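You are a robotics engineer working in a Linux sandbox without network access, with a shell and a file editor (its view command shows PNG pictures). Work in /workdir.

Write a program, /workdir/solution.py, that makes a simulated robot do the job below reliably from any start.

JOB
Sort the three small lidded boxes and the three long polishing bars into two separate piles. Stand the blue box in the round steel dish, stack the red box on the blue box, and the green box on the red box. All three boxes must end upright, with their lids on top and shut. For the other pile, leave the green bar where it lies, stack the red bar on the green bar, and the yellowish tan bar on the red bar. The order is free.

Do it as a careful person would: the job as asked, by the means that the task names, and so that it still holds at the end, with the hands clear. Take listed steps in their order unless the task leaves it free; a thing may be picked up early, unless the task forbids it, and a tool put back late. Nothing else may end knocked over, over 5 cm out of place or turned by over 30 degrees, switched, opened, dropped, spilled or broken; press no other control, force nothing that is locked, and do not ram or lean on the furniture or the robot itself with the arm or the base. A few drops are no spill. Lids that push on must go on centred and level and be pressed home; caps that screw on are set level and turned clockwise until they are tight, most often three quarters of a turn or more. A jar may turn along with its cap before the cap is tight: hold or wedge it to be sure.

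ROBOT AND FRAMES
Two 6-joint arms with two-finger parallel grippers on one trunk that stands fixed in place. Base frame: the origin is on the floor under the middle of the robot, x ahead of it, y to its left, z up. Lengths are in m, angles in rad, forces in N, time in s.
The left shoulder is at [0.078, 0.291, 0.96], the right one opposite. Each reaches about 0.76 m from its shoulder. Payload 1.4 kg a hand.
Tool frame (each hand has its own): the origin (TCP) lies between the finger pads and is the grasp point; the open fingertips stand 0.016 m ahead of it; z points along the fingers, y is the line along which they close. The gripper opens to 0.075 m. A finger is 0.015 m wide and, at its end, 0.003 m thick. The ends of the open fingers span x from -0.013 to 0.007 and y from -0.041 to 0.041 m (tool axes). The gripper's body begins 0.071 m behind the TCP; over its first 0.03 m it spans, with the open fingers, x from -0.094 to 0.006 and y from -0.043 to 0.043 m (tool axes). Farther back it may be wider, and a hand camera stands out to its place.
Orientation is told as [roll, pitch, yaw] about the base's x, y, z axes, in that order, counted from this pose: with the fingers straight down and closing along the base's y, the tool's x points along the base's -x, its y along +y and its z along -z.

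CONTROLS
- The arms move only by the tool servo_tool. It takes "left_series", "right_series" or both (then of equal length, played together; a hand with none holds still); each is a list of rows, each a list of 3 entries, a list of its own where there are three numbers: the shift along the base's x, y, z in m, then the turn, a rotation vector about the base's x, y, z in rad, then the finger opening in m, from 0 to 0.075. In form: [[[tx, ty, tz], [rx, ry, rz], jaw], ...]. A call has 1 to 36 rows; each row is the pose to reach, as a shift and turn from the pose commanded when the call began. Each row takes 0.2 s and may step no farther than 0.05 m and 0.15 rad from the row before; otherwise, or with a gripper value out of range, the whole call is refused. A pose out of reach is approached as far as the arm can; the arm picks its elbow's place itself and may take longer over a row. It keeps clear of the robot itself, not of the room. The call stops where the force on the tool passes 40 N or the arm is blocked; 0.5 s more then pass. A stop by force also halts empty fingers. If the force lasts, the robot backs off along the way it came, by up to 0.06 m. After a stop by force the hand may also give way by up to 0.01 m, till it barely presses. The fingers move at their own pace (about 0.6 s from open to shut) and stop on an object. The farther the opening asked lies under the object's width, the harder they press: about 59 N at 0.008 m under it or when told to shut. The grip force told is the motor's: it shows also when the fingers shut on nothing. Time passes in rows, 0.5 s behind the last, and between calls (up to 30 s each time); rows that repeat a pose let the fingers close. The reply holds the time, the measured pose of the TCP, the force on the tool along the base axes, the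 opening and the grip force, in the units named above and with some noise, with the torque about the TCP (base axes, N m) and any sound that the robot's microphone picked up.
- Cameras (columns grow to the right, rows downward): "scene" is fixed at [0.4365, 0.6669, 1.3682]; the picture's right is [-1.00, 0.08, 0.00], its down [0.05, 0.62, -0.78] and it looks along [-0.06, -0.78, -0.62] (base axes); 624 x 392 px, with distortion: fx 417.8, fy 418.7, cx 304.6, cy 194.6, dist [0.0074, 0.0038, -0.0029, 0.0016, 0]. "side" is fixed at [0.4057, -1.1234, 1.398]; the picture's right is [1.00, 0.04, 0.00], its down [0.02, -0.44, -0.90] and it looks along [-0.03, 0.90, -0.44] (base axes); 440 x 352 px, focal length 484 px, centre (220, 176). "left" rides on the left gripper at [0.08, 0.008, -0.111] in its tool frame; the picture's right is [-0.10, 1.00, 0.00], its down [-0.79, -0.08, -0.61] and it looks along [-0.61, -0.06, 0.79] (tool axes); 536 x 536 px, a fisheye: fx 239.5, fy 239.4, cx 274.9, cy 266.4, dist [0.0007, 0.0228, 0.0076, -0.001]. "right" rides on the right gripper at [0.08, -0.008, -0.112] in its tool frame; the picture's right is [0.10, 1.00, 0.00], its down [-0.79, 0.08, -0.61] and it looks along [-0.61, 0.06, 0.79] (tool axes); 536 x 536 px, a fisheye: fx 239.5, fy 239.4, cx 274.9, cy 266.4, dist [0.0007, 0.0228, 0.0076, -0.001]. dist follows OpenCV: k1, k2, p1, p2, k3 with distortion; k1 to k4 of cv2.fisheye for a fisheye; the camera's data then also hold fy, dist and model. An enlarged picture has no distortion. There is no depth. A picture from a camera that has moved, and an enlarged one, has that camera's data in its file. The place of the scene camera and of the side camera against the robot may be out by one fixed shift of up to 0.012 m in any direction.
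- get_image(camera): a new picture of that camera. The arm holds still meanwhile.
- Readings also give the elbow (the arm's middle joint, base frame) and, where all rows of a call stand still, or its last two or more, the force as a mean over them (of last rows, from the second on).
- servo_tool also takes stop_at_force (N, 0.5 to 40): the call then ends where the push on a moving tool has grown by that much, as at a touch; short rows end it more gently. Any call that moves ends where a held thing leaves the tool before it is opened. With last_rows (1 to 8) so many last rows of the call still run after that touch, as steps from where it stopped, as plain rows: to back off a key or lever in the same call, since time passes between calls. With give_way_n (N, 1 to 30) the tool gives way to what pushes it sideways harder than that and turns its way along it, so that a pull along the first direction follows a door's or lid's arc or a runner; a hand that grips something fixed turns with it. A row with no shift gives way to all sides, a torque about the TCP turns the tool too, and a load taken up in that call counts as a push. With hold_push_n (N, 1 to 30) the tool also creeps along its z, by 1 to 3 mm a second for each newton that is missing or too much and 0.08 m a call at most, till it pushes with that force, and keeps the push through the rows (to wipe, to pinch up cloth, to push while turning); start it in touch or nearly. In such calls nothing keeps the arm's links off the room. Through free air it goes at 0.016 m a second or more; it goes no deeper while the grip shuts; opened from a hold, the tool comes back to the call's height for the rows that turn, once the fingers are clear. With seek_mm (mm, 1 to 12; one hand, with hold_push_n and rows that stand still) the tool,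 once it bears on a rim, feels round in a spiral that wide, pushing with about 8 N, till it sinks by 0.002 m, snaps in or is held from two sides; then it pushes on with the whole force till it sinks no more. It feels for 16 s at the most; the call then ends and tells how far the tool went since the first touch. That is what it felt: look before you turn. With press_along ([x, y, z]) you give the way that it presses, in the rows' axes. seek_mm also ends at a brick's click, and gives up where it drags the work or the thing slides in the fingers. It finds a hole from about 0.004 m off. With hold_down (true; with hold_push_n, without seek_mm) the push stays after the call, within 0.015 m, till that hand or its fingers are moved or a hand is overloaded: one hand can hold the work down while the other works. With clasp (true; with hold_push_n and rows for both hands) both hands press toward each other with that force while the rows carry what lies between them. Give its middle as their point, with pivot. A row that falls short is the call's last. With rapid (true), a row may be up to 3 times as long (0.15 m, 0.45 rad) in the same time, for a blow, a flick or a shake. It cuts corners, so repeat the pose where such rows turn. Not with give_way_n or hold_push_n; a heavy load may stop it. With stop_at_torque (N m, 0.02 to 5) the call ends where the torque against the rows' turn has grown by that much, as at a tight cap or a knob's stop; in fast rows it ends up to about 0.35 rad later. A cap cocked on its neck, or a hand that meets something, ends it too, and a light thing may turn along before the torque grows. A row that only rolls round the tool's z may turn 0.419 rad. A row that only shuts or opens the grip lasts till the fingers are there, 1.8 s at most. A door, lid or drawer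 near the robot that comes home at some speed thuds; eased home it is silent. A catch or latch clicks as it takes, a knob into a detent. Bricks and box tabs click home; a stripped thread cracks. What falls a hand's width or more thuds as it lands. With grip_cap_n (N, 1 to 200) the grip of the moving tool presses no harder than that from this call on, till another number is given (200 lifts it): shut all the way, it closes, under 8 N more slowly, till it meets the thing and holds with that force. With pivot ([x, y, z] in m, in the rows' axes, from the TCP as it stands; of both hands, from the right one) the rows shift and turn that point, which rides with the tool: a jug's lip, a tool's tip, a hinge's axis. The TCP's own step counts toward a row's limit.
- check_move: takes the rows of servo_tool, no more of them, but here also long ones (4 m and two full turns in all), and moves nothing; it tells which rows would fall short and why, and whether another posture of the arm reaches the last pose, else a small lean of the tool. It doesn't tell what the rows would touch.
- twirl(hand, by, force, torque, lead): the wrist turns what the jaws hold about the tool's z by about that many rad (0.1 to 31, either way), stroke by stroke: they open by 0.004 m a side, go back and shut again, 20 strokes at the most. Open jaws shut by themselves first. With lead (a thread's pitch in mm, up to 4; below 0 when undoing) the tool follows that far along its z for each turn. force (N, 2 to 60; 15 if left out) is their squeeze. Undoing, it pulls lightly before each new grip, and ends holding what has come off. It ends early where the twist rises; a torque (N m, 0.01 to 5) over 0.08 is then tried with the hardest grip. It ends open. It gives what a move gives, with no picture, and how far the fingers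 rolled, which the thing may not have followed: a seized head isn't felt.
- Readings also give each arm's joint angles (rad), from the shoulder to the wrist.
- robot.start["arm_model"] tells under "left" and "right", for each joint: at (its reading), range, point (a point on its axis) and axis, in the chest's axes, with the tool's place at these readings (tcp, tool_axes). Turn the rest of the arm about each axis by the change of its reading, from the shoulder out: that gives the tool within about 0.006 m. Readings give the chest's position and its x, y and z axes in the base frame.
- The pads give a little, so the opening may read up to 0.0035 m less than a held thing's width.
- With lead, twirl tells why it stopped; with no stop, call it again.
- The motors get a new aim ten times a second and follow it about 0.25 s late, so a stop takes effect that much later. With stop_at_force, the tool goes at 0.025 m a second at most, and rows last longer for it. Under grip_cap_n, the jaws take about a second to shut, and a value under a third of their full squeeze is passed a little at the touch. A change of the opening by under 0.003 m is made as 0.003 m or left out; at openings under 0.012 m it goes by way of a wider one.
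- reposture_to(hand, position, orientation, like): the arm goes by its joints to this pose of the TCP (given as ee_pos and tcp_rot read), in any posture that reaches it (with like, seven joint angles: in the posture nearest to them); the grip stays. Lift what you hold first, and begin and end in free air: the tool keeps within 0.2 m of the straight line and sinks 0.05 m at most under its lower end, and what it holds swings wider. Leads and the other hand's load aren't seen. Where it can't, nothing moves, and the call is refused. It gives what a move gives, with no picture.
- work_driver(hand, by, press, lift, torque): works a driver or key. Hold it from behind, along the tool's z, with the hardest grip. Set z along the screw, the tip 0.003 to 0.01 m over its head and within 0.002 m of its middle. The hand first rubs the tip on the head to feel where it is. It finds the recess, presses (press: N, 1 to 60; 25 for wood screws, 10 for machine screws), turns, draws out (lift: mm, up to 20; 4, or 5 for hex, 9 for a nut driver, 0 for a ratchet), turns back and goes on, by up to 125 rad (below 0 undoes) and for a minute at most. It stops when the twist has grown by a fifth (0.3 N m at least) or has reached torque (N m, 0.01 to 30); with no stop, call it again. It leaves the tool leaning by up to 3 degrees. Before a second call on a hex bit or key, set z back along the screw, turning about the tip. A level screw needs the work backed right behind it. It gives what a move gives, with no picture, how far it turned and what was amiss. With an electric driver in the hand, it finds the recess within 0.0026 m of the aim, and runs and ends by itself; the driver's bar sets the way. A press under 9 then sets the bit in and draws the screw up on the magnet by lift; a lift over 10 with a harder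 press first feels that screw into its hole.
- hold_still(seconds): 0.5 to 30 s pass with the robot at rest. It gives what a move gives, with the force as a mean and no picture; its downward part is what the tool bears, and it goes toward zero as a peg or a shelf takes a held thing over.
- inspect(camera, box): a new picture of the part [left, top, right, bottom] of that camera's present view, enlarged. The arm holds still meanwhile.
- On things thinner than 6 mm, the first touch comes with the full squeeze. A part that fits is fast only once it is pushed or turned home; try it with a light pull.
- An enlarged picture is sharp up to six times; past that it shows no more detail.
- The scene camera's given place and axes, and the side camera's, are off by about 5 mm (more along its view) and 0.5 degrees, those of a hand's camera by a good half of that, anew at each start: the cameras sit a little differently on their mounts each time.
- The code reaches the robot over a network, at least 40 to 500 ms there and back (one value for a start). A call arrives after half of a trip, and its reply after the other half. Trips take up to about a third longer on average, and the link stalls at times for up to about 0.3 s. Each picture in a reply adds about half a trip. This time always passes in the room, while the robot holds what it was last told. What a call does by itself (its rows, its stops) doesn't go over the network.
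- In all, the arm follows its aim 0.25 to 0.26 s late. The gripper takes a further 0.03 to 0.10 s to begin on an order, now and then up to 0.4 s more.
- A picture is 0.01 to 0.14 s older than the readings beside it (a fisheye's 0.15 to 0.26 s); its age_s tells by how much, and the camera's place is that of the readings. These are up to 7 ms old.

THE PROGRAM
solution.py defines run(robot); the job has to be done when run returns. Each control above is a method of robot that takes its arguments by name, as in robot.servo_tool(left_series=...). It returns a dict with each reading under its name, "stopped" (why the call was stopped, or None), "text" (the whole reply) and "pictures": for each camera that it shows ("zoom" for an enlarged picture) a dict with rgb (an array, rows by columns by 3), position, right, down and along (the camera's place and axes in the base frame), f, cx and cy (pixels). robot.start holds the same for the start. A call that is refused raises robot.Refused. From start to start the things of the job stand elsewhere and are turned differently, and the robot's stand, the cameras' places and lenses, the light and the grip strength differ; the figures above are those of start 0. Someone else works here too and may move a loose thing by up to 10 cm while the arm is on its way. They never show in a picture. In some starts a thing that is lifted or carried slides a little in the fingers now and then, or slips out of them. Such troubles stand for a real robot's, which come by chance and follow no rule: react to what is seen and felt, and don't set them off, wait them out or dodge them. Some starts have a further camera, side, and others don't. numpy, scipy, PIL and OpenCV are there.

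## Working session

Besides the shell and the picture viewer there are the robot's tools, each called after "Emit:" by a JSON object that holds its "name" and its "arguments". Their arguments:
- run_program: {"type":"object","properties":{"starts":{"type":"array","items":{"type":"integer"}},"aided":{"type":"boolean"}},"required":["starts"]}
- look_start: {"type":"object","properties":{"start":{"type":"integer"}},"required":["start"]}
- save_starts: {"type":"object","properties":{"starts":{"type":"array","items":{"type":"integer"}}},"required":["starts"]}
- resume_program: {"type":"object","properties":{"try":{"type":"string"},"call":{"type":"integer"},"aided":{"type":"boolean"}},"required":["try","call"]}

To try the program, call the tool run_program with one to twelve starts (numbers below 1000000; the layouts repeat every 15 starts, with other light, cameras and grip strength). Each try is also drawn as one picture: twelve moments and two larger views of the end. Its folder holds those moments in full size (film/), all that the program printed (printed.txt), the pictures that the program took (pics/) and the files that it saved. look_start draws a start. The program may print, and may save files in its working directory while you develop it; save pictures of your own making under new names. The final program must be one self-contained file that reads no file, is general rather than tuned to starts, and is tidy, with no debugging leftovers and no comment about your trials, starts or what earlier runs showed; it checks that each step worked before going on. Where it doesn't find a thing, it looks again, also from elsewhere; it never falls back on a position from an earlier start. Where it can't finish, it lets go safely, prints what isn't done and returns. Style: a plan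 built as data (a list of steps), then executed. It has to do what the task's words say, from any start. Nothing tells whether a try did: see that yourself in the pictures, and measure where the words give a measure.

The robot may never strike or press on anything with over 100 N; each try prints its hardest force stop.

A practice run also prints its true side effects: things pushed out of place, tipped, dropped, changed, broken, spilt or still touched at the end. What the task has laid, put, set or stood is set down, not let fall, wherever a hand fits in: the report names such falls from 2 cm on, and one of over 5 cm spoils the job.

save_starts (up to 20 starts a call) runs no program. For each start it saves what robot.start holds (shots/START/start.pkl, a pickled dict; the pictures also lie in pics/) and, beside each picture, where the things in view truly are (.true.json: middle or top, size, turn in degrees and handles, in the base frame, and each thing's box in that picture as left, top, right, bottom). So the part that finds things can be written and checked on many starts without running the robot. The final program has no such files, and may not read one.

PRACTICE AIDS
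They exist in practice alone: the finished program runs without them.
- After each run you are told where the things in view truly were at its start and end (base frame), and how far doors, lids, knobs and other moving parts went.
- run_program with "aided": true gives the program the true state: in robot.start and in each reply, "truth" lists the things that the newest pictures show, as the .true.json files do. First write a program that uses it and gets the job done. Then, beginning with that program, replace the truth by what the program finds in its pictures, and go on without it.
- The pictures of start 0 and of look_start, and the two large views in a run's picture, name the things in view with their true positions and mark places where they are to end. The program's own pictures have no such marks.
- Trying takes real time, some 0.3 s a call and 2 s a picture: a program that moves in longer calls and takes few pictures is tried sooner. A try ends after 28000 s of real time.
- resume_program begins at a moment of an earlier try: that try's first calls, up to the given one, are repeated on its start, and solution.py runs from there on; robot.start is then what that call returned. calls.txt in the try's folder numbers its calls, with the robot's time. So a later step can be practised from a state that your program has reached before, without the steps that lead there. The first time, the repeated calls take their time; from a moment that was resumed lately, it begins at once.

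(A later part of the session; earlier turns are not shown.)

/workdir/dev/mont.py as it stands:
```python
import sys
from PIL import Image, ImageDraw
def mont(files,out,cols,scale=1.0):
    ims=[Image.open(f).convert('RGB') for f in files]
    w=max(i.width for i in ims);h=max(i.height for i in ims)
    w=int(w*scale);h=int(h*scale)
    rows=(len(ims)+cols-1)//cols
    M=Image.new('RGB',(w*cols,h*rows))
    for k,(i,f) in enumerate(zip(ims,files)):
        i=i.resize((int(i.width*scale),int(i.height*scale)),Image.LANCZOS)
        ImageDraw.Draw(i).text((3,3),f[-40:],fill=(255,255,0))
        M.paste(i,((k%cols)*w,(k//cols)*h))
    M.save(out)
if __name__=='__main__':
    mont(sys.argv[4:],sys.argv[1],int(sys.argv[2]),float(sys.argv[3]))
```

Emit:
{"name": "save_starts", "arguments": {"starts": [40,41,42,43,44,45,46,47,48,49,50,51,52,53,54,55,56,57,58,59]}}

```text
shots/40: start.pkl, pics/000_scene.true.json, pics/000_right.true.json, pics/000_left.true.json, pics/000_side.true.json
shots/41: start.pkl, pics/000_scene.true.json, pics/000_right.true.json, pics/000_left.true.json, pics/000_side.true.json
shots/42: start.pkl, pics/000_scene.true.json, pics/000_right.true.json, pics/000_left.true.json, pics/000_side.true.json
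shots/43: start.pkl, pics/000_scene.true.json, pics/000_right.true.json, pics/000_left.true.json, pics/000_side.true.json
shots/44: start.pkl, pics/000_scene.true.json, pics/000_right.true.json, pics/000_left.true.json, pics/000_side.true.json
shots/45: start.pkl, pics/000_scene.true.json, pics/000_right.true.json, pics/000_left.true.json, pics/000_side.true.json
shots/46: start.pkl, pics/000_scene.true.json, pics/000_right.true.json, pics/000_left.true.json, pics/000_side.true.json
shots/47: start.pkl, pics/000_scene.true.json, pics/000_right.true.json, pics/000_left.true.json, pics/000_side.true.json
shots/48: start.pkl, pics/000_scene.true.json, pics/000_right.true.json, pics/000_left.true.json, pics/000_side.true.json
shots/49: start.pkl, pics/000_scene.true.json, pics/000_right.true.json, pics/000_left.true.json, pics/000_side.true.json
shots/50: start.pkl, pics/000_scene.true.json, pics/000_right.true.json, pics/000_left.true.json, pics/000_side.true.json
shots/51: start.pkl, pics/000_scene.true.json, pics/000_right.true.json, pics/000_left.true.json, pics/000_side.true.json
shots/52: start.pkl, pics/000_scene.true.json, pics/000_right.true.json, pics/000_left.true.json, pics/000_side.true.json
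shots/53: start.pkl, pics/000_scene.true.json, pics/000_right.true.json, pics/000_left.true.json, pics/000_side.true.json
shots/54: start.pkl, pics/000_scene.true.json, pics/000_right.true.json, pics/000_left.true.json, pics/000_side.true.json
shots/55: start.pkl, pics/000_scene.true.json, pics/000_right.true.json, pics/000_left.true.json, pics/000_side.true.json
shots/56: start.pkl, pics/000_scene.true.json, pics/000_right.true.json, pics/000_left.true.json, pics/000_side.true.json
shots/57: start.pkl, pics/000_scene.true.json, pics/000_right.true.json, pics/000_left.true.json, pics/000_side.true.json
shots/58: start.pkl, pics/000_scene.true.json, pics/000_right.true.json, pics/000_left.true.json, pics/000_side.true.json
shots/59: start.pkl, pics/000_scene.true.json, pics/000_right.true.json, pics/000_left.true.json, pics/000_side.true.json
```

```bash
cd /workdir; cat > dev/common.py <<'E'
import json,pickle,glob,os,sys
import numpy as np, cv2
def load(s):
    st=pickle.load(open(f'/workdir/shots/{s}/start.pkl','rb'))
    th=[]
    for f in glob.glob(f'/workdir/shots/{s}/pics/*.true.json'):
        th+=json.load(open(f))['things']
    return st,truth(th)
def truth(th):
    T={}
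    for t in th:
        n=t['name']
        if n.endswith('bar'):
            T[('green' if 'green' in n else 'red' if 'red' in n else 'tan')+' bar']=(np.array(t['centre']),np.radians(t['yaw']+90),t['tilt'])
        elif n=='steel parts dish': T['dish']=(np.array(t['centre']),0,t['tilt'])
        elif n.endswith('box lid'):
            bs=[b for b in th if b['name']=='ring box']
            if not bs: continue
            b=min(bs,key=lambda b:np.linalg.norm(np.array(b['centre'])+[0,0,.021]-t['centre']))
            T[n.split()[0]+' box']=((np.array(t['centre'])*22+np.array(b['centre'])*20)/42,np.radians(b['yaw']),b['tilt'])
    return T
def project(p,X):
    X=np.atleast_2d(X)-p['position']; R=np.array([p['right'],p['down'],p['along']]); c=X@R.T
    K=np.array([[p['f'],0,p['cx']],[0,p.get('fy',p['f']),p['cy']],[0,0,1]])
    if p.get('model')=='fisheye':
        return cv2.fisheye.projectPoints(c[None],np.zeros(3),np.zeros(3),K,np.array(p['dist'],float))[0][0]
    return cv2.projectPoints(c,np.zeros(3),np.zeros(3),K,np.array(p.get('dist',np.zeros(5)),float))[0][:,0]
E
python3 - <<'E'
import sys; sys.path.insert(0,'dev')
from common import *
for s in range(60):
    st,T=load(s); P=st['pictures']
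    print(s,list(P),{k:(P[k]['rgb'].shape[:2],P[k].get('model'),round(P[k]['f'])) for k in P if k!='right'}, sorted(set(round(v[0][2],3) for v in T.values())))
E
```

```text
0 ['scene', 'right', 'left', 'side'] {'scene': ((392, 624), 'radial', 418), 'left': ((536, 536), 'fisheye', 240), 'side': ((352, 440), None, 484)} [np.float64(0.772), np.float64(0.781)]
1 ['scene', 'right', 'left', 'side'] {'scene': ((392, 624), 'radial', 524), 'left': ((536, 536), 'fisheye', 240), 'side': ((352, 440), None, 433)} [np.float64(0.772), np.float64(0.781)]
2 ['scene', 'right', 'left', 'side'] {'scene': ((392, 624), 'radial', 424), 'left': ((536, 536), 'fisheye', 240), 'side': ((352, 440), None, 420)} [np.float64(0.772), np.float64(0.781)]
3 ['scene', 'right', 'left', 'side'] {'scene': ((392, 624), 'radial', 433), 'left': ((536, 536), 'fisheye', 240), 'side': ((352, 440), None, 484)} [np.float64(0.772), np.float64(0.781)]
4 ['scene', 'right', 'left', 'side'] {'scene': ((392, 624), 'radial', 441), 'left': ((536, 536), 'fisheye', 240), 'side': ((352, 440), None, 484)} [np.float64(0.772), np.float64(0.781)]
5 ['scene', 'right', 'left', 'side'] {'scene': ((392, 624), 'radial', 422), 'left': ((536, 536), 'fisheye', 240), 'side': ((352, 440), None, 444)} [np.float64(0.772), np.float64(0.781)]
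6 ['scene', 'right', 'left', 'side'] {'scene': ((392, 624), 'radial', 491), 'left': ((536, 536), 'fisheye', 240), 'side': ((352, 440), None, 484)} [np.float64(0.772), np.float64(0.781)]
7 ['scene', 'right', 'left', 'side'] {'scene': ((392, 624), 'radial', 524), 'left': ((536, 536), 'fisheye', 240), 'side': ((352, 440), None, 458)} [np.float64(0.772), np.float64(0.781)]
8 ['scene', 'right', 'left', 'side'] {'scene': ((392, 624), 'radial', 434), 'left': ((536, 536), 'fisheye', 240), 'side': ((352, 440), None, 459)} [np.float64(0.772), np.float64(0.781)]
9 ['scene', 'right', 'left', 'side'] {'scene': ((392, 624), 'radial', 408), 'left': ((536, 536), 'fisheye', 240), 'side': ((352, 440), None, 484)} [np.float64(0.772), np.float64(0.781)]
10 ['scene', 'right', 'left', 'side'] {'scene': ((392, 624), 'radial', 424), 'left': ((536, 536), 'fisheye', 240), 'side': ((352, 440), None, 470)} [np.float64(0.772), np.float64(0.781)]
11 ['scene', 'right', 'left', 'side'] {'scene': ((392, 624), 'radial', 422), 'left': ((536, 536), 'fisheye', 240), 'side': ((352, 440), None, 468)} [np.float64(0.772), np.float64(0.781)]
12 ['scene', 'right', 'left', 'side'] {'scene': ((392, 624), 'radial', 524), 'left': ((536, 536), 'fisheye', 240), 'side': ((352, 440), None, 484)} [np.float64(0.772), np.float64(0.781)]
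13 ['scene', 'right', 'left', 'side'] {'scene': ((392, 624), 'radial', 424), 'left': ((536, 536), 'fisheye', 240), 'side': ((352, 440), None, 484)} [np.float64(0.772), np.float64(0.781)]
14 ['scene', 'right', 'left', 'side'] {'scene': ((392, 624), 'radial', 447), 'left': ((536, 536), 'fisheye', 240), 'side': ((352, 440), None, 471)} [np.float64(0.772), np.float64(0.781)]
15 ['scene', 'right', 'left', 'side'] {'scene': ((392, 624), 'radial', 520), 'left': ((536, 536), 'fisheye', 240), 'side': ((352, 440), None, 422)} [np.float64(0.772), np.float64(0.781)]
16 ['scene', 'right', 'left', 'side'] {'scene': ((392, 624), 'radial', 453), 'left': ((536, 536), 'fisheye', 240), 'side': ((352, 440), None, 484)} [np.float64(0.772), np.float64(0.781)]
17 ['scene', 'right', 'left', 'side'] {'scene': ((392, 624), 'radial', 411), 'left': ((536, 536), 'fisheye', 240), 'side': ((352, 440), None, 435)} [np.float64(0.772), np.float64(0.781)]
18 ['scene', 'right', 'left', 'side'] {'scene': ((392, 624), 'radial', 481), 'left': ((536, 536), 'fisheye', 240), 'side': ((352, 440), None, 438)} [np.float64(0.772), np.float64(0.781)]
19 ['scene', 'right', 'left', 'side'] {'scene': ((392, 624), 'radial', 442), 'left': ((536, 536), 'fisheye', 240), 'side': ((352, 440), None, 472)} [np.float64(0.772), np.float64(0.781)]
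20 ['scene', 'right', 'left', 'side'] {'scene': ((392, 624), 'radial', 396), 'left': ((536, 536), 'fisheye', 240), 'side': ((352, 440), None, 484)} [np.float64(0.772), np.float64(0.781)]
21 ['scene', 'right', 'left', 'side'] {'scene': ((392, 624), 'radial', 499), 'left': ((536, 536), 'fisheye', 240), 'side': ((352, 440), None, 484)} [np.float64(0.772), np.float64(0.781)]
22 ['scene', 'right', 'left', 'side'] {'scene': ((392, 624), 'radial', 425), 'left': ((536, 536), 'fisheye', 240), 'side': ((352, 440), None, 462)} [np.float64(0.772), np.float64(0.781)]
23 ['scene', 'right', 'left', 'side'] {'scene': ((392, 624), 'radial', 506), 'left': ((536, 536), 'fisheye', 240), 'side': ((352, 440), None, 484)} [np.float64(0.772), np.float64(0.781)]
24 ['scene', 'right', 'left', 'side'] {'scene': ((392, 624), 'radial', 503), 'left': ((536, 536), 'fisheye', 240), 'side': ((352, 440), None, 477)} [np.float64(0.772), np.float64(0.781)]
25 ['scene', 'right', 'left', 'side'] {'scene': ((392, 624), 'radial', 462), 'left': ((536, 536), 'fisheye', 240), 'side': ((352, 440), None, 484)} [np.float64(0.772), np.float64(0.781)]
26 ['scene', 'right', 'left', 'side'] {'scene': ((392, 624), 'radial', 524), 'left': ((536, 536), 'fisheye', 240), 'side': ((352, 440), None, 484)} [np.float64(0.772), np.float64(0.781)]
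27 ['scene', 'right', 'left', 'side'] {'scene': ((392, 624), 'radial', 468), 'left': ((536, 536), 'fisheye', 240), 'side': ((352, 440), None, 484)} [np.float64(0.772), np.float64(0.781)]
28 ['scene', 'right', 'left', 'side'] {'scene': ((392, 624), 'radial', 451), 'left': ((536, 536), 'fisheye', 240), 'side': ((352, 440), None, 484)} [np.float64(0.772), np.float64(0.781)]
29 ['scene', 'right', 'left', 'side'] {'scene': ((392, 624), 'radial', 363), 'left': ((536, 536), 'fisheye', 240), 'side': ((352, 440), None, 394)} [np.float64(0.772), np.float64(0.781)]
30 ['scene', 'right', 'left', 'side'] {'scene': ((392, 624), 'radial', 395), 'left': ((536, 536), 'fisheye', 240), 'side': ((352, 440), None, 463)} [np.float64(0.772), np.float64(0.781)]
31 ['scene', 'right', 'left', 'side'] {'scene': ((392, 624), 'radial', 524), 'left': ((536, 536), 'fisheye', 240), 'side': ((352, 440), None, 484)} [np.float64(0.772), np.float64(0.781)]
32 ['scene', 'right', 'left', 'side'] {'scene': ((392, 624), 'radial', 428), 'left': ((536, 536), 'fisheye', 240), 'side': ((352, 440), None, 484)} [np.float64(0.772), np.float64(0.781)]
33 ['scene', 'right', 'left', 'side'] {'scene': ((392, 624), 'radial', 487), 'left': ((536, 536), 'fisheye', 240), 'side': ((352, 440), None, 484)} [np.float64(0.772), np.float64(0.781)]
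34 ['scene', 'right', 'left', 'side'] {'scene': ((392, 624), 'radial', 524), 'left': ((536, 536), 'fisheye', 240), 'side': ((352, 440), None, 484)} [np.float64(0.772), np.float64(0.781)]
35 ['scene', 'right', 'left', 'side'] {'scene': ((392, 624), 'radial', 486), 'left': ((536, 536), 'fisheye', 240), 'side': ((352, 440), None, 475)} [np.float64(0.772), np.float64(0.781)]
36 ['scene', 'right', 'left', 'side'] {'scene': ((392, 624), 'radial', 524), 'left': ((536, 536), 'fisheye', 240), 'side': ((352, 440), None, 484)} [np.float64(0.772), np.float64(0.781)]
37 ['scene', 'right', 'left', 'side'] {'scene': ((392, 624), 'radial', 476), 'left': ((536, 536), 'fisheye', 240), 'side': ((352, 440), None, 484)} [np.float64(0.772), np.float64(0.781)]
38 ['scene', 'right', 'left', 'side'] {'scene': ((392, 624), 'radial', 475), 'left': ((536, 536), 'fisheye', 240), 'side': ((352, 440), None, 428)} [np.float64(0.772), np.float64(0.781)]
39 ['scene', 'right', 'left', 'side'] {'scene': ((392, 624), 'radial', 512), 'left': ((536, 536), 'fisheye', 240), 'side': ((352, 440), None, 452)} [np.float64(0.772), np.float64(0.781)]
40 ['scene', 'right', 'left', 'side'] {'scene': ((392, 624), 'radial', 524), 'left': ((536, 536), 'fisheye', 240), 'side': ((352, 440), None, 484)} [np.float64(0.772), np.float64(0.781)]
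41 ['scene', 'right', 'left', 'side'] {'scene': ((392, 624), 'radial', 471), 'left': ((536, 536), 'fisheye', 240), 'side': ((352, 440), None, 450)} [np.float64(0.772), np.float64(0.781)]
42 ['scene', 'right', 'left', 'side'] {'scene': ((392, 624), 'radial', 524), 'left': ((536, 536), 'fisheye', 240), 'side': ((352, 440), None, 465)} [np.float64(0.772), np.float64(0.781)]
43 ['scene', 'right', 'left', 'side'] {'scene': ((392, 624), 'radial', 524), 'left': ((536, 536), 'fisheye', 240), 'side': ((352, 440), None, 478)} [np.float64(0.772), np.float64(0.781)]
44 ['scene', 'right', 'left', 'side'] {'scene': ((392, 624), 'radial', 483), 'left': ((536, 536), 'fisheye', 240), 'side': ((352, 440), None, 476)} [np.float64(0.772), np.float64(0.781)]
45 ['scene', 'right', 'left', 'side'] {'scene': ((392, 624), 'radial', 365), 'left': ((536, 536), 'fisheye', 240), 'side': ((352, 440), None, 439)} [np.float64(0.772), np.float64(0.781)]
46 ['scene', 'right', 'left', 'side'] {'scene': ((392, 624), 'radial', 524), 'left': ((536, 536), 'fisheye', 240), 'side': ((352, 440), None, 478)} [np.float64(0.772), np.float64(0.781)]
47 ['scene', 'right', 'left', 'side'] {'scene': ((392, 624), 'radial', 402), 'left': ((536, 536), 'fisheye', 240), 'side': ((352, 440), None, 477)} [np.float64(0.772), np.float64(0.781)]
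48 ['scene', 'right', 'left', 'side'] {'scene': ((392, 624), 'radial', 468), 'left': ((536, 536), 'fisheye', 240), 'side': ((352, 440), None, 484)} [np.float64(0.772), np.float64(0.781)]
49 ['scene', 'right', 'left', 'side'] {'scene': ((392, 624), 'radial', 482), 'left': ((536, 536), 'fisheye', 240), 'side': ((352, 440), None, 484)} [np.float64(0.772), np.float64(0.781)]
50 ['scene', 'right', 'left', 'side'] {'scene': ((392, 624), 'radial', 454), 'left': ((536, 536), 'fisheye', 240), 'side': ((352, 440), None, 455)} [np.float64(0.772), np.float64(0.781)]
51 ['scene', 'right', 'left', 'side'] {'scene': ((392, 624), 'radial', 479), 'left': ((536, 536), 'fisheye', 240), 'side': ((352, 440), None, 484)} [np.float64(0.772), np.float64(0.781)]
52 ['scene', 'right', 'left', 'side'] {'scene': ((392, 624), 'radial', 402), 'left': ((536, 536), 'fisheye', 240), 'side': ((352, 440), None, 472)} [np.float64(0.772), np.float64(0.781)]
53 ['scene', 'right', 'left', 'side'] {'scene': ((392, 624), 'radial', 466), 'left': ((536, 536), 'fisheye', 240), 'side': ((352, 440), None, 455)} [np.float64(0.772), np.float64(0.781)]
54 ['scene', 'right', 'left', 'side'] {'scene': ((392, 624), 'radial', 493), 'left': ((536, 536), 'fisheye', 240), 'side': ((352, 440), None, 462)} [np.float64(0.772), np.float64(0.781)]
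55 ['scene', 'right', 'left', 'side'] {'scene': ((392, 624), 'radial', 505), 'left': ((536, 536), 'fisheye', 240), 'side': ((352, 440), None, 484)} [np.float64(0.772), np.float64(0.781)]
56 ['scene', 'right', 'left', 'side'] {'scene': ((392, 624), 'radial', 524), 'left': ((536, 536), 'fisheye', 240), 'side': ((352, 440), None, 476)} [np.float64(0.772), np.float64(0.781)]
57 ['scene', 'right', 'left', 'side'] {'scene': ((392, 624), 'radial', 394), 'left': ((536, 536), 'fisheye', 240), 'side': ((352, 440), None, 443)} [np.float64(0.772), np.float64(0.781)]
58 ['scene', 'right', 'left', 'side'] {'scene': ((392, 624), 'radial', 524), 'left': ((536, 536), 'fisheye', 240), 'side': ((352, 440), None, 484)} [np.float64(0.772), np.float64(0.781)]
59 ['scene', 'right', 'left', 'side'] {'scene': ((392, 624), 'radial', 389), 'left': ((536, 536), 'fisheye', 240), 'side': ((352, 440), None, 411)} [np.float64(0.772), np.float64(0.781)]
```

```bash
cd /workdir; cat > dev/colstat.py <<'E'
import sys; sys.path.insert(0,'dev')
from common import *
import itertools
HALF={'box':np.array([.027,.027,.021]),'bar':np.array([.055,.015,.012])}
COL={'red box':(255,0,160),'green box':(0,120,0),'blue box':(0,0,255),'red bar':(255,0,0),'green bar':(0,255,0),'tan bar':(200,200,0),'wood':(150,100,50),'white':(128,128,128)}
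def mask(p,c,yaw,h,k):
    R=np.array([[np.cos(yaw),-np.sin(yaw),0],[np.sin(yaw),np.cos(yaw),0],[0,0,1]])
    X=c+(np.array(list(itertools.product((-1,1),repeat=3)))*h*k)@R.T
    m=np.zeros(p['rgb'].shape[:2],np.uint8); cv2.fillConvexPoly(m,cv2.convexHull(project(p,X).round().astype(np.int32)),1); return m>0
ims=[np.full((900,900,3),255,np.uint8) for _ in range(2)]
def put(im,u,v,c):
    cv2.circle(im,(int(350+u*300),int(400-v*300)),2,c,-1)
for im in ims:
    for t in np.arange(-1.5,2,0.25):
        cv2.line(im,(int(350+t*300),0),(int(350+t*300),900),(220,220,220) if t else (0,0,0)); cv2.line(im,(0,int(400-t*300)),(900,int(400-t*300)),(220,220,220) if t else (0,0,0))
W=[]
for s in range(60):
    st,T=load(s)
    for cam in ('scene','side'):
        p=st['pictures'][cam]; rgb=cv2.GaussianBlur(p['rgb'].astype(np.float32),(0,0),0.8)+4
        U=np.log(rgb[...,0]/rgb[...,1]);V=np.log(rgb[...,2]/rgb[...,1]); 
        d=T['dish'][0]
        wm=mask(p,np.array([d[0]-.06,d[1]-.05,.76]),0,np.array([.12,.35,0]),1)
        for n,(c,y,_) in T.items():
            wm&=~mask(p,c,y,HALF[n[-3:]] if n!='dish' else np.array([.075,.075,.021]),1.4)
        wu,wv=np.median(U[wm]),np.median(V[wm]); W.append((wu,wv))
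        rng=np.random.default_rng(0)
        items=[('wood',wm,12)]+[(n,mask(p,c,y,HALF[n[-3:]],0.5),4) for n,(c,y,_) in T.items() if n!='dish']
        for n,m,k in items:
            idx=np.flatnonzero(m)
            if len(idx)==0: continue
            for i in rng.choice(idx,k):
                put(ims[0],U.flat[i],V.flat[i],COL[n]); put(ims[1],U.flat[i]-wu+.25,V.flat[i]-wv-.17,COL[n])
print(np.mean(W,0),np.std(W,0),np.min(W,0),np.max(W,0))
cv2.imwrite('view/a.png',np.hstack(ims)[...,::-1])
E
python3 dev/colstat.py
```

```text
[ 0.17328954 -0.14000247] [0.05024901 0.0487994 ] [ 0.0216595  -0.24663024] [ 0.27052915 -0.0321628 ]
```

View /workdir/view/a.png

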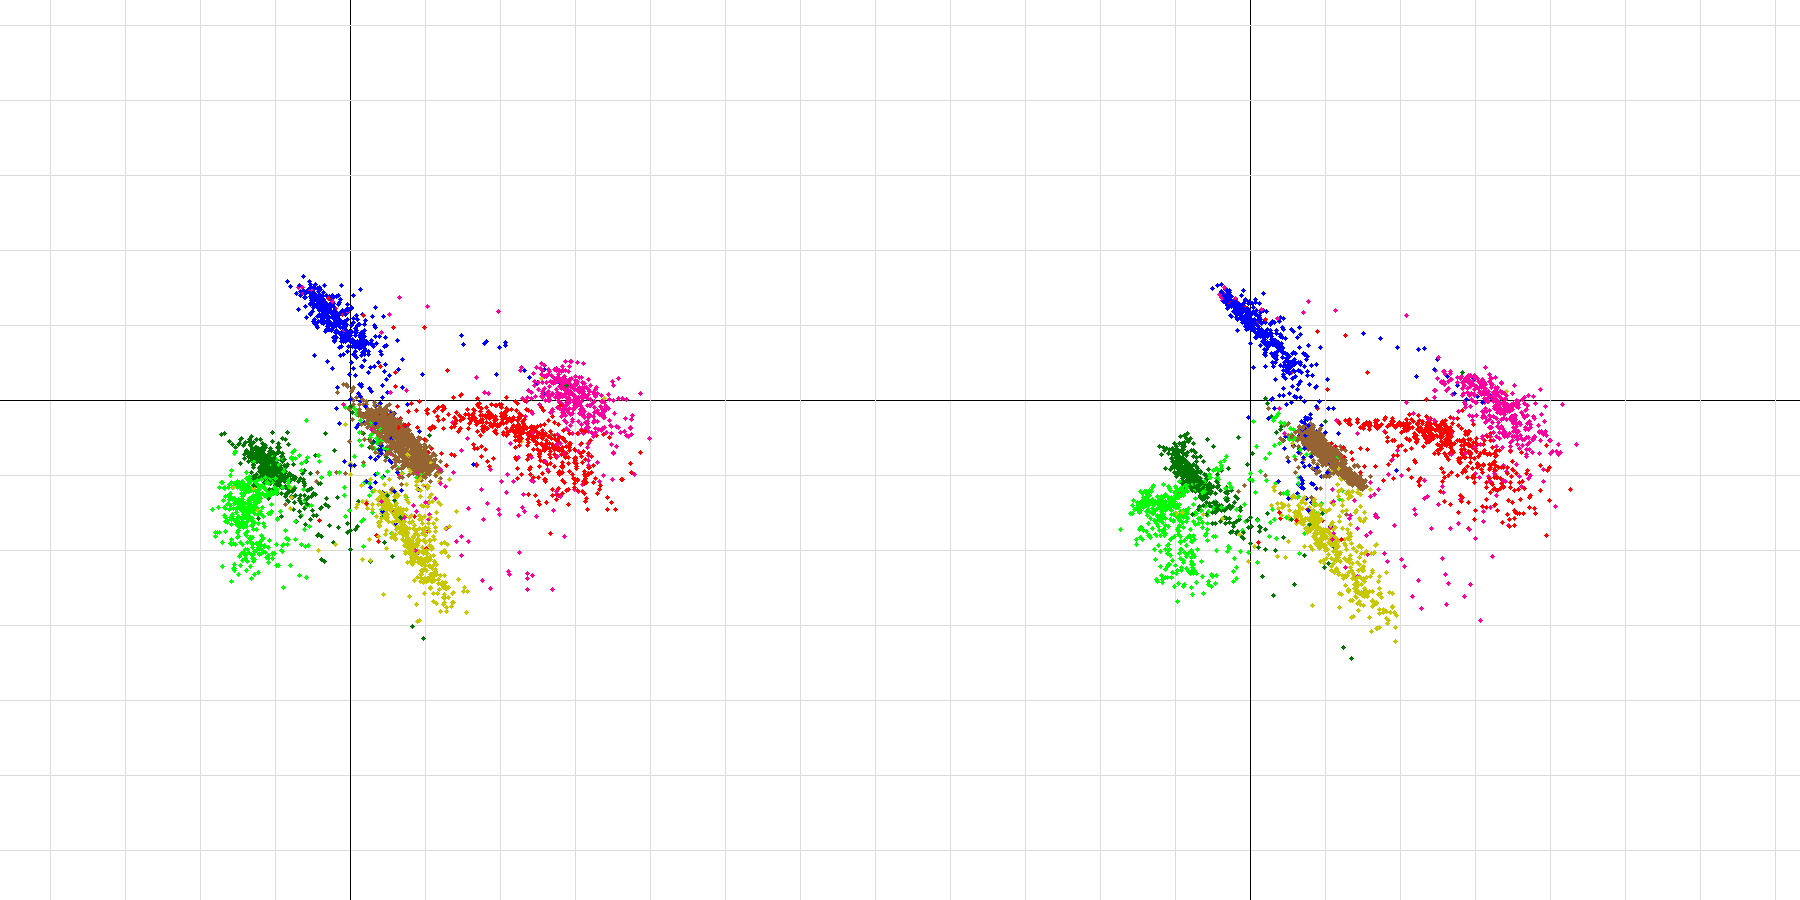

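```bash
cd /workdir; cat > solution.py <<'E'
import numpy as np, pickle, time, os
from scipy.spatial.transform import Rotation as Rot
LOG=[]
def run(robot):
    st=robot.start
    last=[st]
    cmd={h:[np.array(st[h+'_ee_pos']),Rot.from_euler('xyz',st[h+'_tcp_rot'])] for h in ('left','right')}
    def rec(tag,r):
        LOG.append((tag,r)); 
        if 'left_ee_pos' in r: last[0]=r
        return r
    def move(hand,pos,R,jaw=0.075,step=0.03,extra=0,**kw):
        p,R0=cmd[hand]
        d=np.array(pos)-p; rv=(R*R0.inv()).as_rotvec()
        n=int(max(np.ceil(np.linalg.norm(d)/step),np.ceil(np.linalg.norm(rv)/0.12),1))
        rows=[[list(d*(k+1)/n),list(rv*(k+1)/n),jaw] for k in range(n)]
        rows+=[rows[-1]]*extra
        cmd[hand]=[np.array(pos),R]
        r=rec(('move',hand,np.array(pos),R.as_matrix(),jaw),robot.servo_tool(**{hand+'_series':rows},**kw))
        e=np.array(r[hand+'_ee_pos'])-pos
        print(hand,np.round(pos,3),'err',np.round(e*1000,1),np.round(np.degrees((Rot.from_euler('xyz',r[hand+'_tcp_rot'])*R.inv()).as_rotvec()),1),r['stopped'],r[hand+'_contact_force'])
    def ori(yaw,pitch): return Rot.from_euler('z',yaw)*Rot.from_euler('y',-pitch)
    def zoom(cam,X,rad):
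        p=st['pictures'][cam]; c=np.array([p['right'],p['down'],p['along']])@(np.array(X)-p['position'])
        u,v=p['f']*c[0]/c[2]+p['cx'],p['f']*c[1]/c[2]+p['cy']; k=p['f']*rad/c[2]
        H,W=p['rgb'].shape[:2]
        rec(('zoom',cam),robot.inspect(camera=cam,box=[int(max(u-k,0)),int(max(v-k,0)),int(min(u+k,W)),int(min(v+k,H))]))
    move('right',[0.28,-0.35,0.96],ori(0,0))
    S=st['pictures']['side']['position']
    P=np.array([0.45,0.1,0.92])
    az=np.arctan2(S[1]-P[1],S[0]-P[0])
    el=np.arctan2(S[2]-P[2]-0.03,np.hypot(*(S-P)[:2]))
    for R in (ori(az,el), Rot.from_euler('z',az)*Rot.from_euler('y',-el)*Rot.from_euler('z',-np.pi/2)):
        move('left',P,R,extra=2)
        zoom('side',P-R.apply([0,0,-0.05]),0.13)
        zoom('side',P-R.apply([0,0,-0.03]),0.075)
        zoom('scene',P-R.apply([0,0,-0.05]),0.13)
    move('left',P,ori(az,el),jaw=0.03,extra=4)
    zoom('side',P+[0,0,0.05],0.13)
    rng=np.random.default_rng(0)
    for base,R in (([0.42,0.15,0.88],ori(0.3,0.3)),([0.55,0.08,0.88],ori(-0.4,0.5)),([0.33,0.05,0.86],ori(0.8,0.1))):
        move('left',base,R)
        p=np.array(base)
        for k in range(14):
            p=np.array(base)+rng.normal(0,0.008,3)
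            move('left',p,Rot.from_rotvec(rng.normal(0,0.02,3))*R)
        for k in range(10):
            p=p+[0,0,-0.002]
            move('left',p,R)
        rec(('hold',),robot.hold_still(seconds=3)); print(last[0]['left_ee_pos'],p)
    pickle.dump((st['arm_model'],LOG),open('log.pkl','wb'))
E
```

```text
(no output)
```

Emit:
{"name": "run_program", "arguments": {"starts": [7], "aided": true}}

```text
start 7: the program ran to its end; ended at 106 s after 89 calls; force stops 0; side effects: none; picture: runs/006_start7/film.png
truly, at the start (base frame, m): ring box middle [0.296, 0.013, 0.77], turned -96.0 degrees; steel parts dish middle [0.473, 0.057, 0.781], turned -89.0 degrees; ring box middle [0.336, 0.184, 0.77], turned 127.0 degrees; blue ring box lid middle [0.296, 0.013, 0.791], turned to -0.0 degrees (shut 0.0, open 95.0); ring box middle [0.379, 0.268, 0.77], turned 84.0 degrees; red ring box lid middle [0.336, 0.184, 0.791], turned to -0.0 degrees (shut 0.0, open 95.0); red rouge bar middle [0.354, -0.118, 0.772], turned 110.0 degrees; green compound bar middle [0.475, -0.12, 0.772], turned -29.0 degrees; new tan compound bar middle [0.424, -0.235, 0.772], turned -81.0 degrees; green ring box lid middle [0.379, 0.268, 0.791], turned to -0.0 degrees (shut 0.0, open 95.0); mid-size patterned cast silver ring middle [0.57, 0.278, 0.77], turned 174.0 degrees; small cast silver signet ring middle [0.566, 0.316, 0.768], turned -119.0 degrees; casting dish middle [0.585, 0.3, 0.769], turned 94.0 degrees; small narrow plain cast silver ring middle [0.604, 0.268, 0.768], turned -27.0 degrees; mid-size cast silver signet ring middle [0.603, 0.301, 0.769], turned 40.0 degrees; large wide plain cast silver ring middle [0.598, 0.333, 0.769], turned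 107.0 degrees
truly, at the end (base frame, m): ring box middle [0.383, -0.034, 0.77], turned -92.0 degrees; steel parts dish middle [0.473, 0.057, 0.781], turned -89.0 degrees; ring box middle [0.336, 0.184, 0.77], turned 127.0 degrees; blue ring box lid middle [0.383, -0.034, 0.791], turned to -0.0 degrees (shut 0.0, open 95.0); ring box middle [0.379, 0.268, 0.77], turned 84.0 degrees; red ring box lid middle [0.336, 0.184, 0.791], turned to -0.0 degrees (shut 0.0, open 95.0); red rouge bar middle [0.354, -0.118, 0.772], turned 110.0 degrees; green compound bar middle [0.475, -0.12, 0.772], turned -29.0 degrees; new tan compound bar middle [0.424, -0.235, 0.772], turned -81.0 degrees; green ring box lid middle [0.379, 0.268, 0.791], turned to -0.0 degrees (shut 0.0, open 95.0); mid-size patterned cast silver ring middle [0.57, 0.278, 0.77], turned 174.0 degrees; red polishing mop middle [0.665, 0.106, 0.769], turned 90.0 degrees; small narrow plain cast silver ring middle [0.604, 0.268, 0.768], turned -27.0 degrees; small cast silver signet ring middle [0.566, 0.316, 0.768], turned -119.0 degrees; casting dish middle [0.585, 0.3, 0.769], turned 94.0 degrees; mid-size cast silver signet ring middle [0.603, 0.301, 0.769], turned 40.0 degrees
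truly, parts that move: blue ring box lid turns from 0 (shut) to 95 (open) degrees: -0 at the start, -0 to -0 on the way, -0 at the end; red ring box lid turns from 0 (shut) to 95 (open) degrees: -0 at the start, -0 to -0 on the way, -0 at the end; green ring box lid turns from 0 (shut) to 95 (open) degrees: -0 at the start, -0 to -0 on the way, -0 at the end
-2.1, 0.2]
left [0.546 0.078 0.879] err [ 0.9  1.1 -1.3] [-0.1  0.4 -0.1] None [3.9, -1.7, 2.4]
left [0.546 0.078 0.877] err [ 0.1  1.4 -1.3] [-0.1  0.4 -0.1] None [1.0, 0.2, -0.1]
left [0.546 0.078 0.875] err [-0.1  1.4 -1.9] [-0.1  0.4 -0.2] None [4.0, -2.1, -0.2]
[0.5455, 0.0795, 0.8725] [0.54575993 0.07811076 0.87453181]
left [0.33 0.05 0.86] err [ 2.   1.8 -4.4] [0.4 0.  0.1] None [6.7, -3.3, -0.1]
left [0.343 0.057 0.869] err [-1.9  1.4 -1. ] [ 0.3 -0.3  0.1] None [-5.2, 2.6, -0.8]
left [0.335 0.049 0.848] err [2.4 0.  3.1] [-0.4 -0.3  0.2] None [1.3, 0.4, 1.8]
left [0.328 0.042 0.865] err [-2.3  3.4 -7.8] [ 0.9  0.6 -0.1] None [0.4, 0.1, -2.6]
left [0.326 0.061 0.863] err [-1.1 -2.  -2. ] [-0.   0.4  0.1] None [3.8, -4.3, 0.0]
left [0.339 0.05  0.858] err [-0.7  1.2  1.2] [-0.5 -0.1  0.2] None [-4.1, 3.5, -0.7]
left [0.326 0.055 0.855] err [ 0.4  0.6 -4.9] [ 0.4  0.6 -0.2] None [5.1, -3.2, -1.2]
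left [0.336 0.046 0.861] err [-0.3 -1.   2. ] [-0.2 -0.6 -0.3] None [-2.7, 1.6, 1.0]
left [0.331 0.068 0.854] err [-2.5 -1.5 -4.6] [0.4 0.7 0.2] None [5.1, -3.5, -0.9]
left [0.33  0.046 0.853] err [0.5 1.3 1.7] [-0.6 -0.1  0.3] None [-2.2, 3.4, 0.0]
left [0.325 0.055 0.856] err [-1.2 -0.4 -3.4] [ 0.6  0.2 -0.6] None [5.9, -4.6, -0.6]
left [0.326 0.042 0.854] err [-1.2  1.4 -0.6] [ 0.4  0.4 -0.3] None [-1.5, 0.1, -1.1]
left [0.32  0.041 0.846] err [ 0.8  0.6 -2.7] [0.2 0.5 0.5] None [4.8, -4.3, -1.1]
left [0.34  0.047 0.867] err [-0.6  0.5  1. ] [-0.1 -0.4  0.3] None [-7.0, 4.2, -0.4]
left [0.327 0.07  0.857] err [-0.6 -0.2 -3. ] [0.3 0.3 0.4] None [3.6, -4.4, -1.4]
left [0.327 0.07  0.855] err [-1.3  1.5 -1.7] [-0.2  0.2 -0.1] None [-0.5, 0.6, -0.4]
left [0.327 0.07  0.853] err [-1.   1.   0.2] [-0.3  0.2 -0.1] None [-0.8, 2.0, 0.8]
left [0.327 0.07  0.851] err [ 0.1 -0.   2. ] [-0.5 -0.  -0.1] None [-0.3, 0.3, 2.3]
left [0.327 0.07  0.849] err [ 1.4 -1.1  3.2] [-0.7 -0.3 -0. ] None [-0.3, -0.1, 1.6]
left [0.327 0.07  0.847] err [ 1.5 -1.3  4.4] [-0.7 -0.3 -0. ] None [-0.2, -0.1, 1.2]
left [0.327 0.07  0.845] err [ 2.2 -1.3  5.2] [-0.7 -0.4 -0. ] None [0.0, 0.5, 1.2]
left [0.327 0.07  0.843] err [ 1.2 -0.7  4.6] [-0.6 -0.3 -0. ] None [0.1, 0.7, 1.6]
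left [0.327 0.07  0.841] err [ 1.8 -1.1  4.6] [-0.8 -0.5 -0. ] None [-0.1, 0.7, 1.5]
left [0.327 0.07  0.839] err [ 1.1 -0.5  4.2] [-0.7 -0.4 -0. ] None [0.1, 1.0, 1.9]
left [0.327 0.07  0.837] err [ 1.2 -1.   3. ] [-0.6 -0.2  0. ] None [1.9, -1.1, 1.8]
[0.3281, 0.0697, 0.8402] [0.32694398 0.07041939 0.83740423]
```

```bash
cd /workdir; d=runs/006_start7; head -40 $d/printed.txt; python3 dev/mont.py view/a.png 4 1.0 $d/pics/*zoom.png
```

```text
right [ 0.28 -0.35  0.96] err [2.9 0.1 0.1] [ 0.   0.  -0.1] None [2.4, 1.6, 0.0]
left [0.45 0.1  0.92] err [-1.1  2.1  0.7] [-0.2  0.3  0.6] None [-4.2, 2.8, -1.8]
left [0.45 0.1  0.92] err [ 1.   1.2 -4.3] [0.  0.7 0.4] None [3.5, -1.9, 0.4]
left [0.45 0.1  0.92] err [-0.2 -0.4 -0.4] [ 0.2 -0.1 -0.3] None [-0.9, 0.8, -0.3]
left [0.42 0.15 0.88] err [-0.6 -1.7 -4.4] [ 0.1  0.7 -0.7] None [4.4, -3.5, 0.4]
left [0.421 0.149 0.885] err [-1.  -0.4 -6.1] [-0.1  0.8 -0.4] None [1.9, -0.6, -0.8]
left [0.43  0.158 0.874] err [ 2.4 -0.9  4.3] [-0.1 -0.5  0.1] None [-1.4, -0.7, 1.6]
left [0.401 0.148 0.87 ] err [ 1.3  1.3 -1.5] [ 0.   0.6 -0. ] None [6.3, -2.3, -0.9]
left [0.423 0.158 0.879] err [-0.8 -2.5  4.7] [-0.5 -0.5 -0.2] None [-2.6, 0.7, 0.8]
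left [0.427 0.151 0.874] err [-3.7  0.7  2.9] [ 0.4  0.2 -0.1] None [-7.0, 2.3, 0.4]
left [0.412 0.148 0.879] err [ 1.   0.7 -2.6] [-0.1  0.3  0. ] None [-0.2, 1.4, -0.8]
left [0.415 0.149 0.886] err [-1.8  2.2 -5.3] [ 0.  1. -0.] None [4.5, -0.7, -1.9]
left [0.431 0.156 0.882] err [-0.2 -1.3  3.8] [-0.  -1.   0.3] None [-4.9, 1.3, -0.9]
left [0.434 0.161 0.883] err [-0.4 -1.1 -1.3] [0.7 0.1 0.1] None [3.1, -2.1, 0.2]
left [0.41  0.153 0.883] err [-0.9  0.  -1.7] [-0.2  0.6 -0.2] None [5.5, -2.2, 0.5]
left [0.417 0.141 0.894] err [-0.3  2.5  3.5] [-0.1 -0.8  0.1] None [-4.9, 3.7, -0.5]
left [0.433 0.161 0.885] err [0.5 0.2 3.2] [ 0.  -0.7  0.2] None [2.4, -1.6, 1.6]
left [0.428 0.145 0.895] err [-2.2  2.3 -1.9] [-0.2  0.5 -0.1] None [-2.3, 2.4, -0.9]
left [0.42  0.166 0.882] err [-1.5 -2.2 -3.1] [0.2 0.6 0. ] None [7.1, -4.1, 0.0]
left [0.42  0.166 0.88 ] err [-2.4 -0.3 -1.7] [-0.1  0.4 -0.5] None [-1.6, 0.6, -1.1]
left [0.42  0.166 0.878] err [-1.1 -0.6  0.1] [-0.2  0.2 -0.5] None [0.7, 0.6, 0.8]
left [0.42  0.166 0.876] err [ 0.1 -1.2  2.4] [-0.3 -0.2 -0.4] None [0.4, -0.7, 0.8]
left [0.42  0.166 0.874] err [ 0.9 -1.6  3.9] [-0.4 -0.4 -0.5] None [1.2, -1.4, 2.2]
left [0.42  0.166 0.872] err [ 1.1 -1.5  5.5] [-0.4 -0.4 -0.3] None [0.5, -1.2, 1.4]
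left [0.42  0.166 0.87 ] err [ 1.  -1.5  4.9] [-0.5 -0.5 -0.5] None [0.1, -1.1, 1.8]
left [0.42  0.166 0.868] err [ 0.8 -1.5  5.4] [-0.5 -0.5 -0.4] None [0.4, -0.1, 1.3]
left [0.42  0.166 0.866] err [ 1.2 -1.5  5.8] [-0.5 -0.6 -0.4] None [0.2, -0.9, 3.2]
left [0.42  0.166 0.864] err [ 1.3 -1.5  5. ] [-0.4 -0.4 -0.4] None [-0.7, 0.2, 1.5]
left [0.42  0.166 0.862] err [ 1.1 -1.8  5. ] [-0.4 -0.4 -0.4] None [-0.1, 0.7, 1.3]
[0.4213, 0.1643, 0.8663] [0.42039244 0.16601914 0.86150815]
left [0.55 0.08 0.88] err [0.9 3.  4.2] [-0.2 -0.4  0.6] None [-1.3, 1.9, -0.2]
left [0.54  0.085 0.885] err [ 0.1  1.9 -8.9] [0.2 1.2 0. ] None [7.7, -3.7, -1.2]
left [0.548 0.093 0.877] err [-2.  -1.5 -0.4] [ 0.3  0.1 -0. ] None [0.1, -2.4, -0.4]
left [0.551 0.075 0.869] err [2.  3.3 4. ] [-0.  -0.6  0.2] None [-4.3, 2.8, -1.3]
left [0.549 0.071 0.887] err [ -1.    1.6 -11.9] [ 0.5  1.4 -0. ] None [-5.1, 2.4, -3.0]
left [0.532 0.083 0.875] err [ 0.6 -0.9 -4.8] [-0.4  0.7 -0.1] None [11.7, -4.8, -1.1]
left [0.556 0.074 0.891] err [ 1.7 -0.3  6.4] [-0.6 -0.9 -0.2] None [-11.1, 5.2, -1.0]
left [0.556 0.087 0.881] err [ -1.9  -1.4 -13.8] [ 0.4  1.4 -0.1] None [8.3, -4.3, -0.3]
left [0.539 0.082 0.875] err [ 0.9  2.5 -8.3] [ 0.   0.9 -0.2] None [8.5, -2.6, 0.4]
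left [0.553 0.091 0.88 ] err [-0.3 -3.4  4.5] [-0.7 -0.8 -0.3] None [-10.4, 4.1, -0.9]
```

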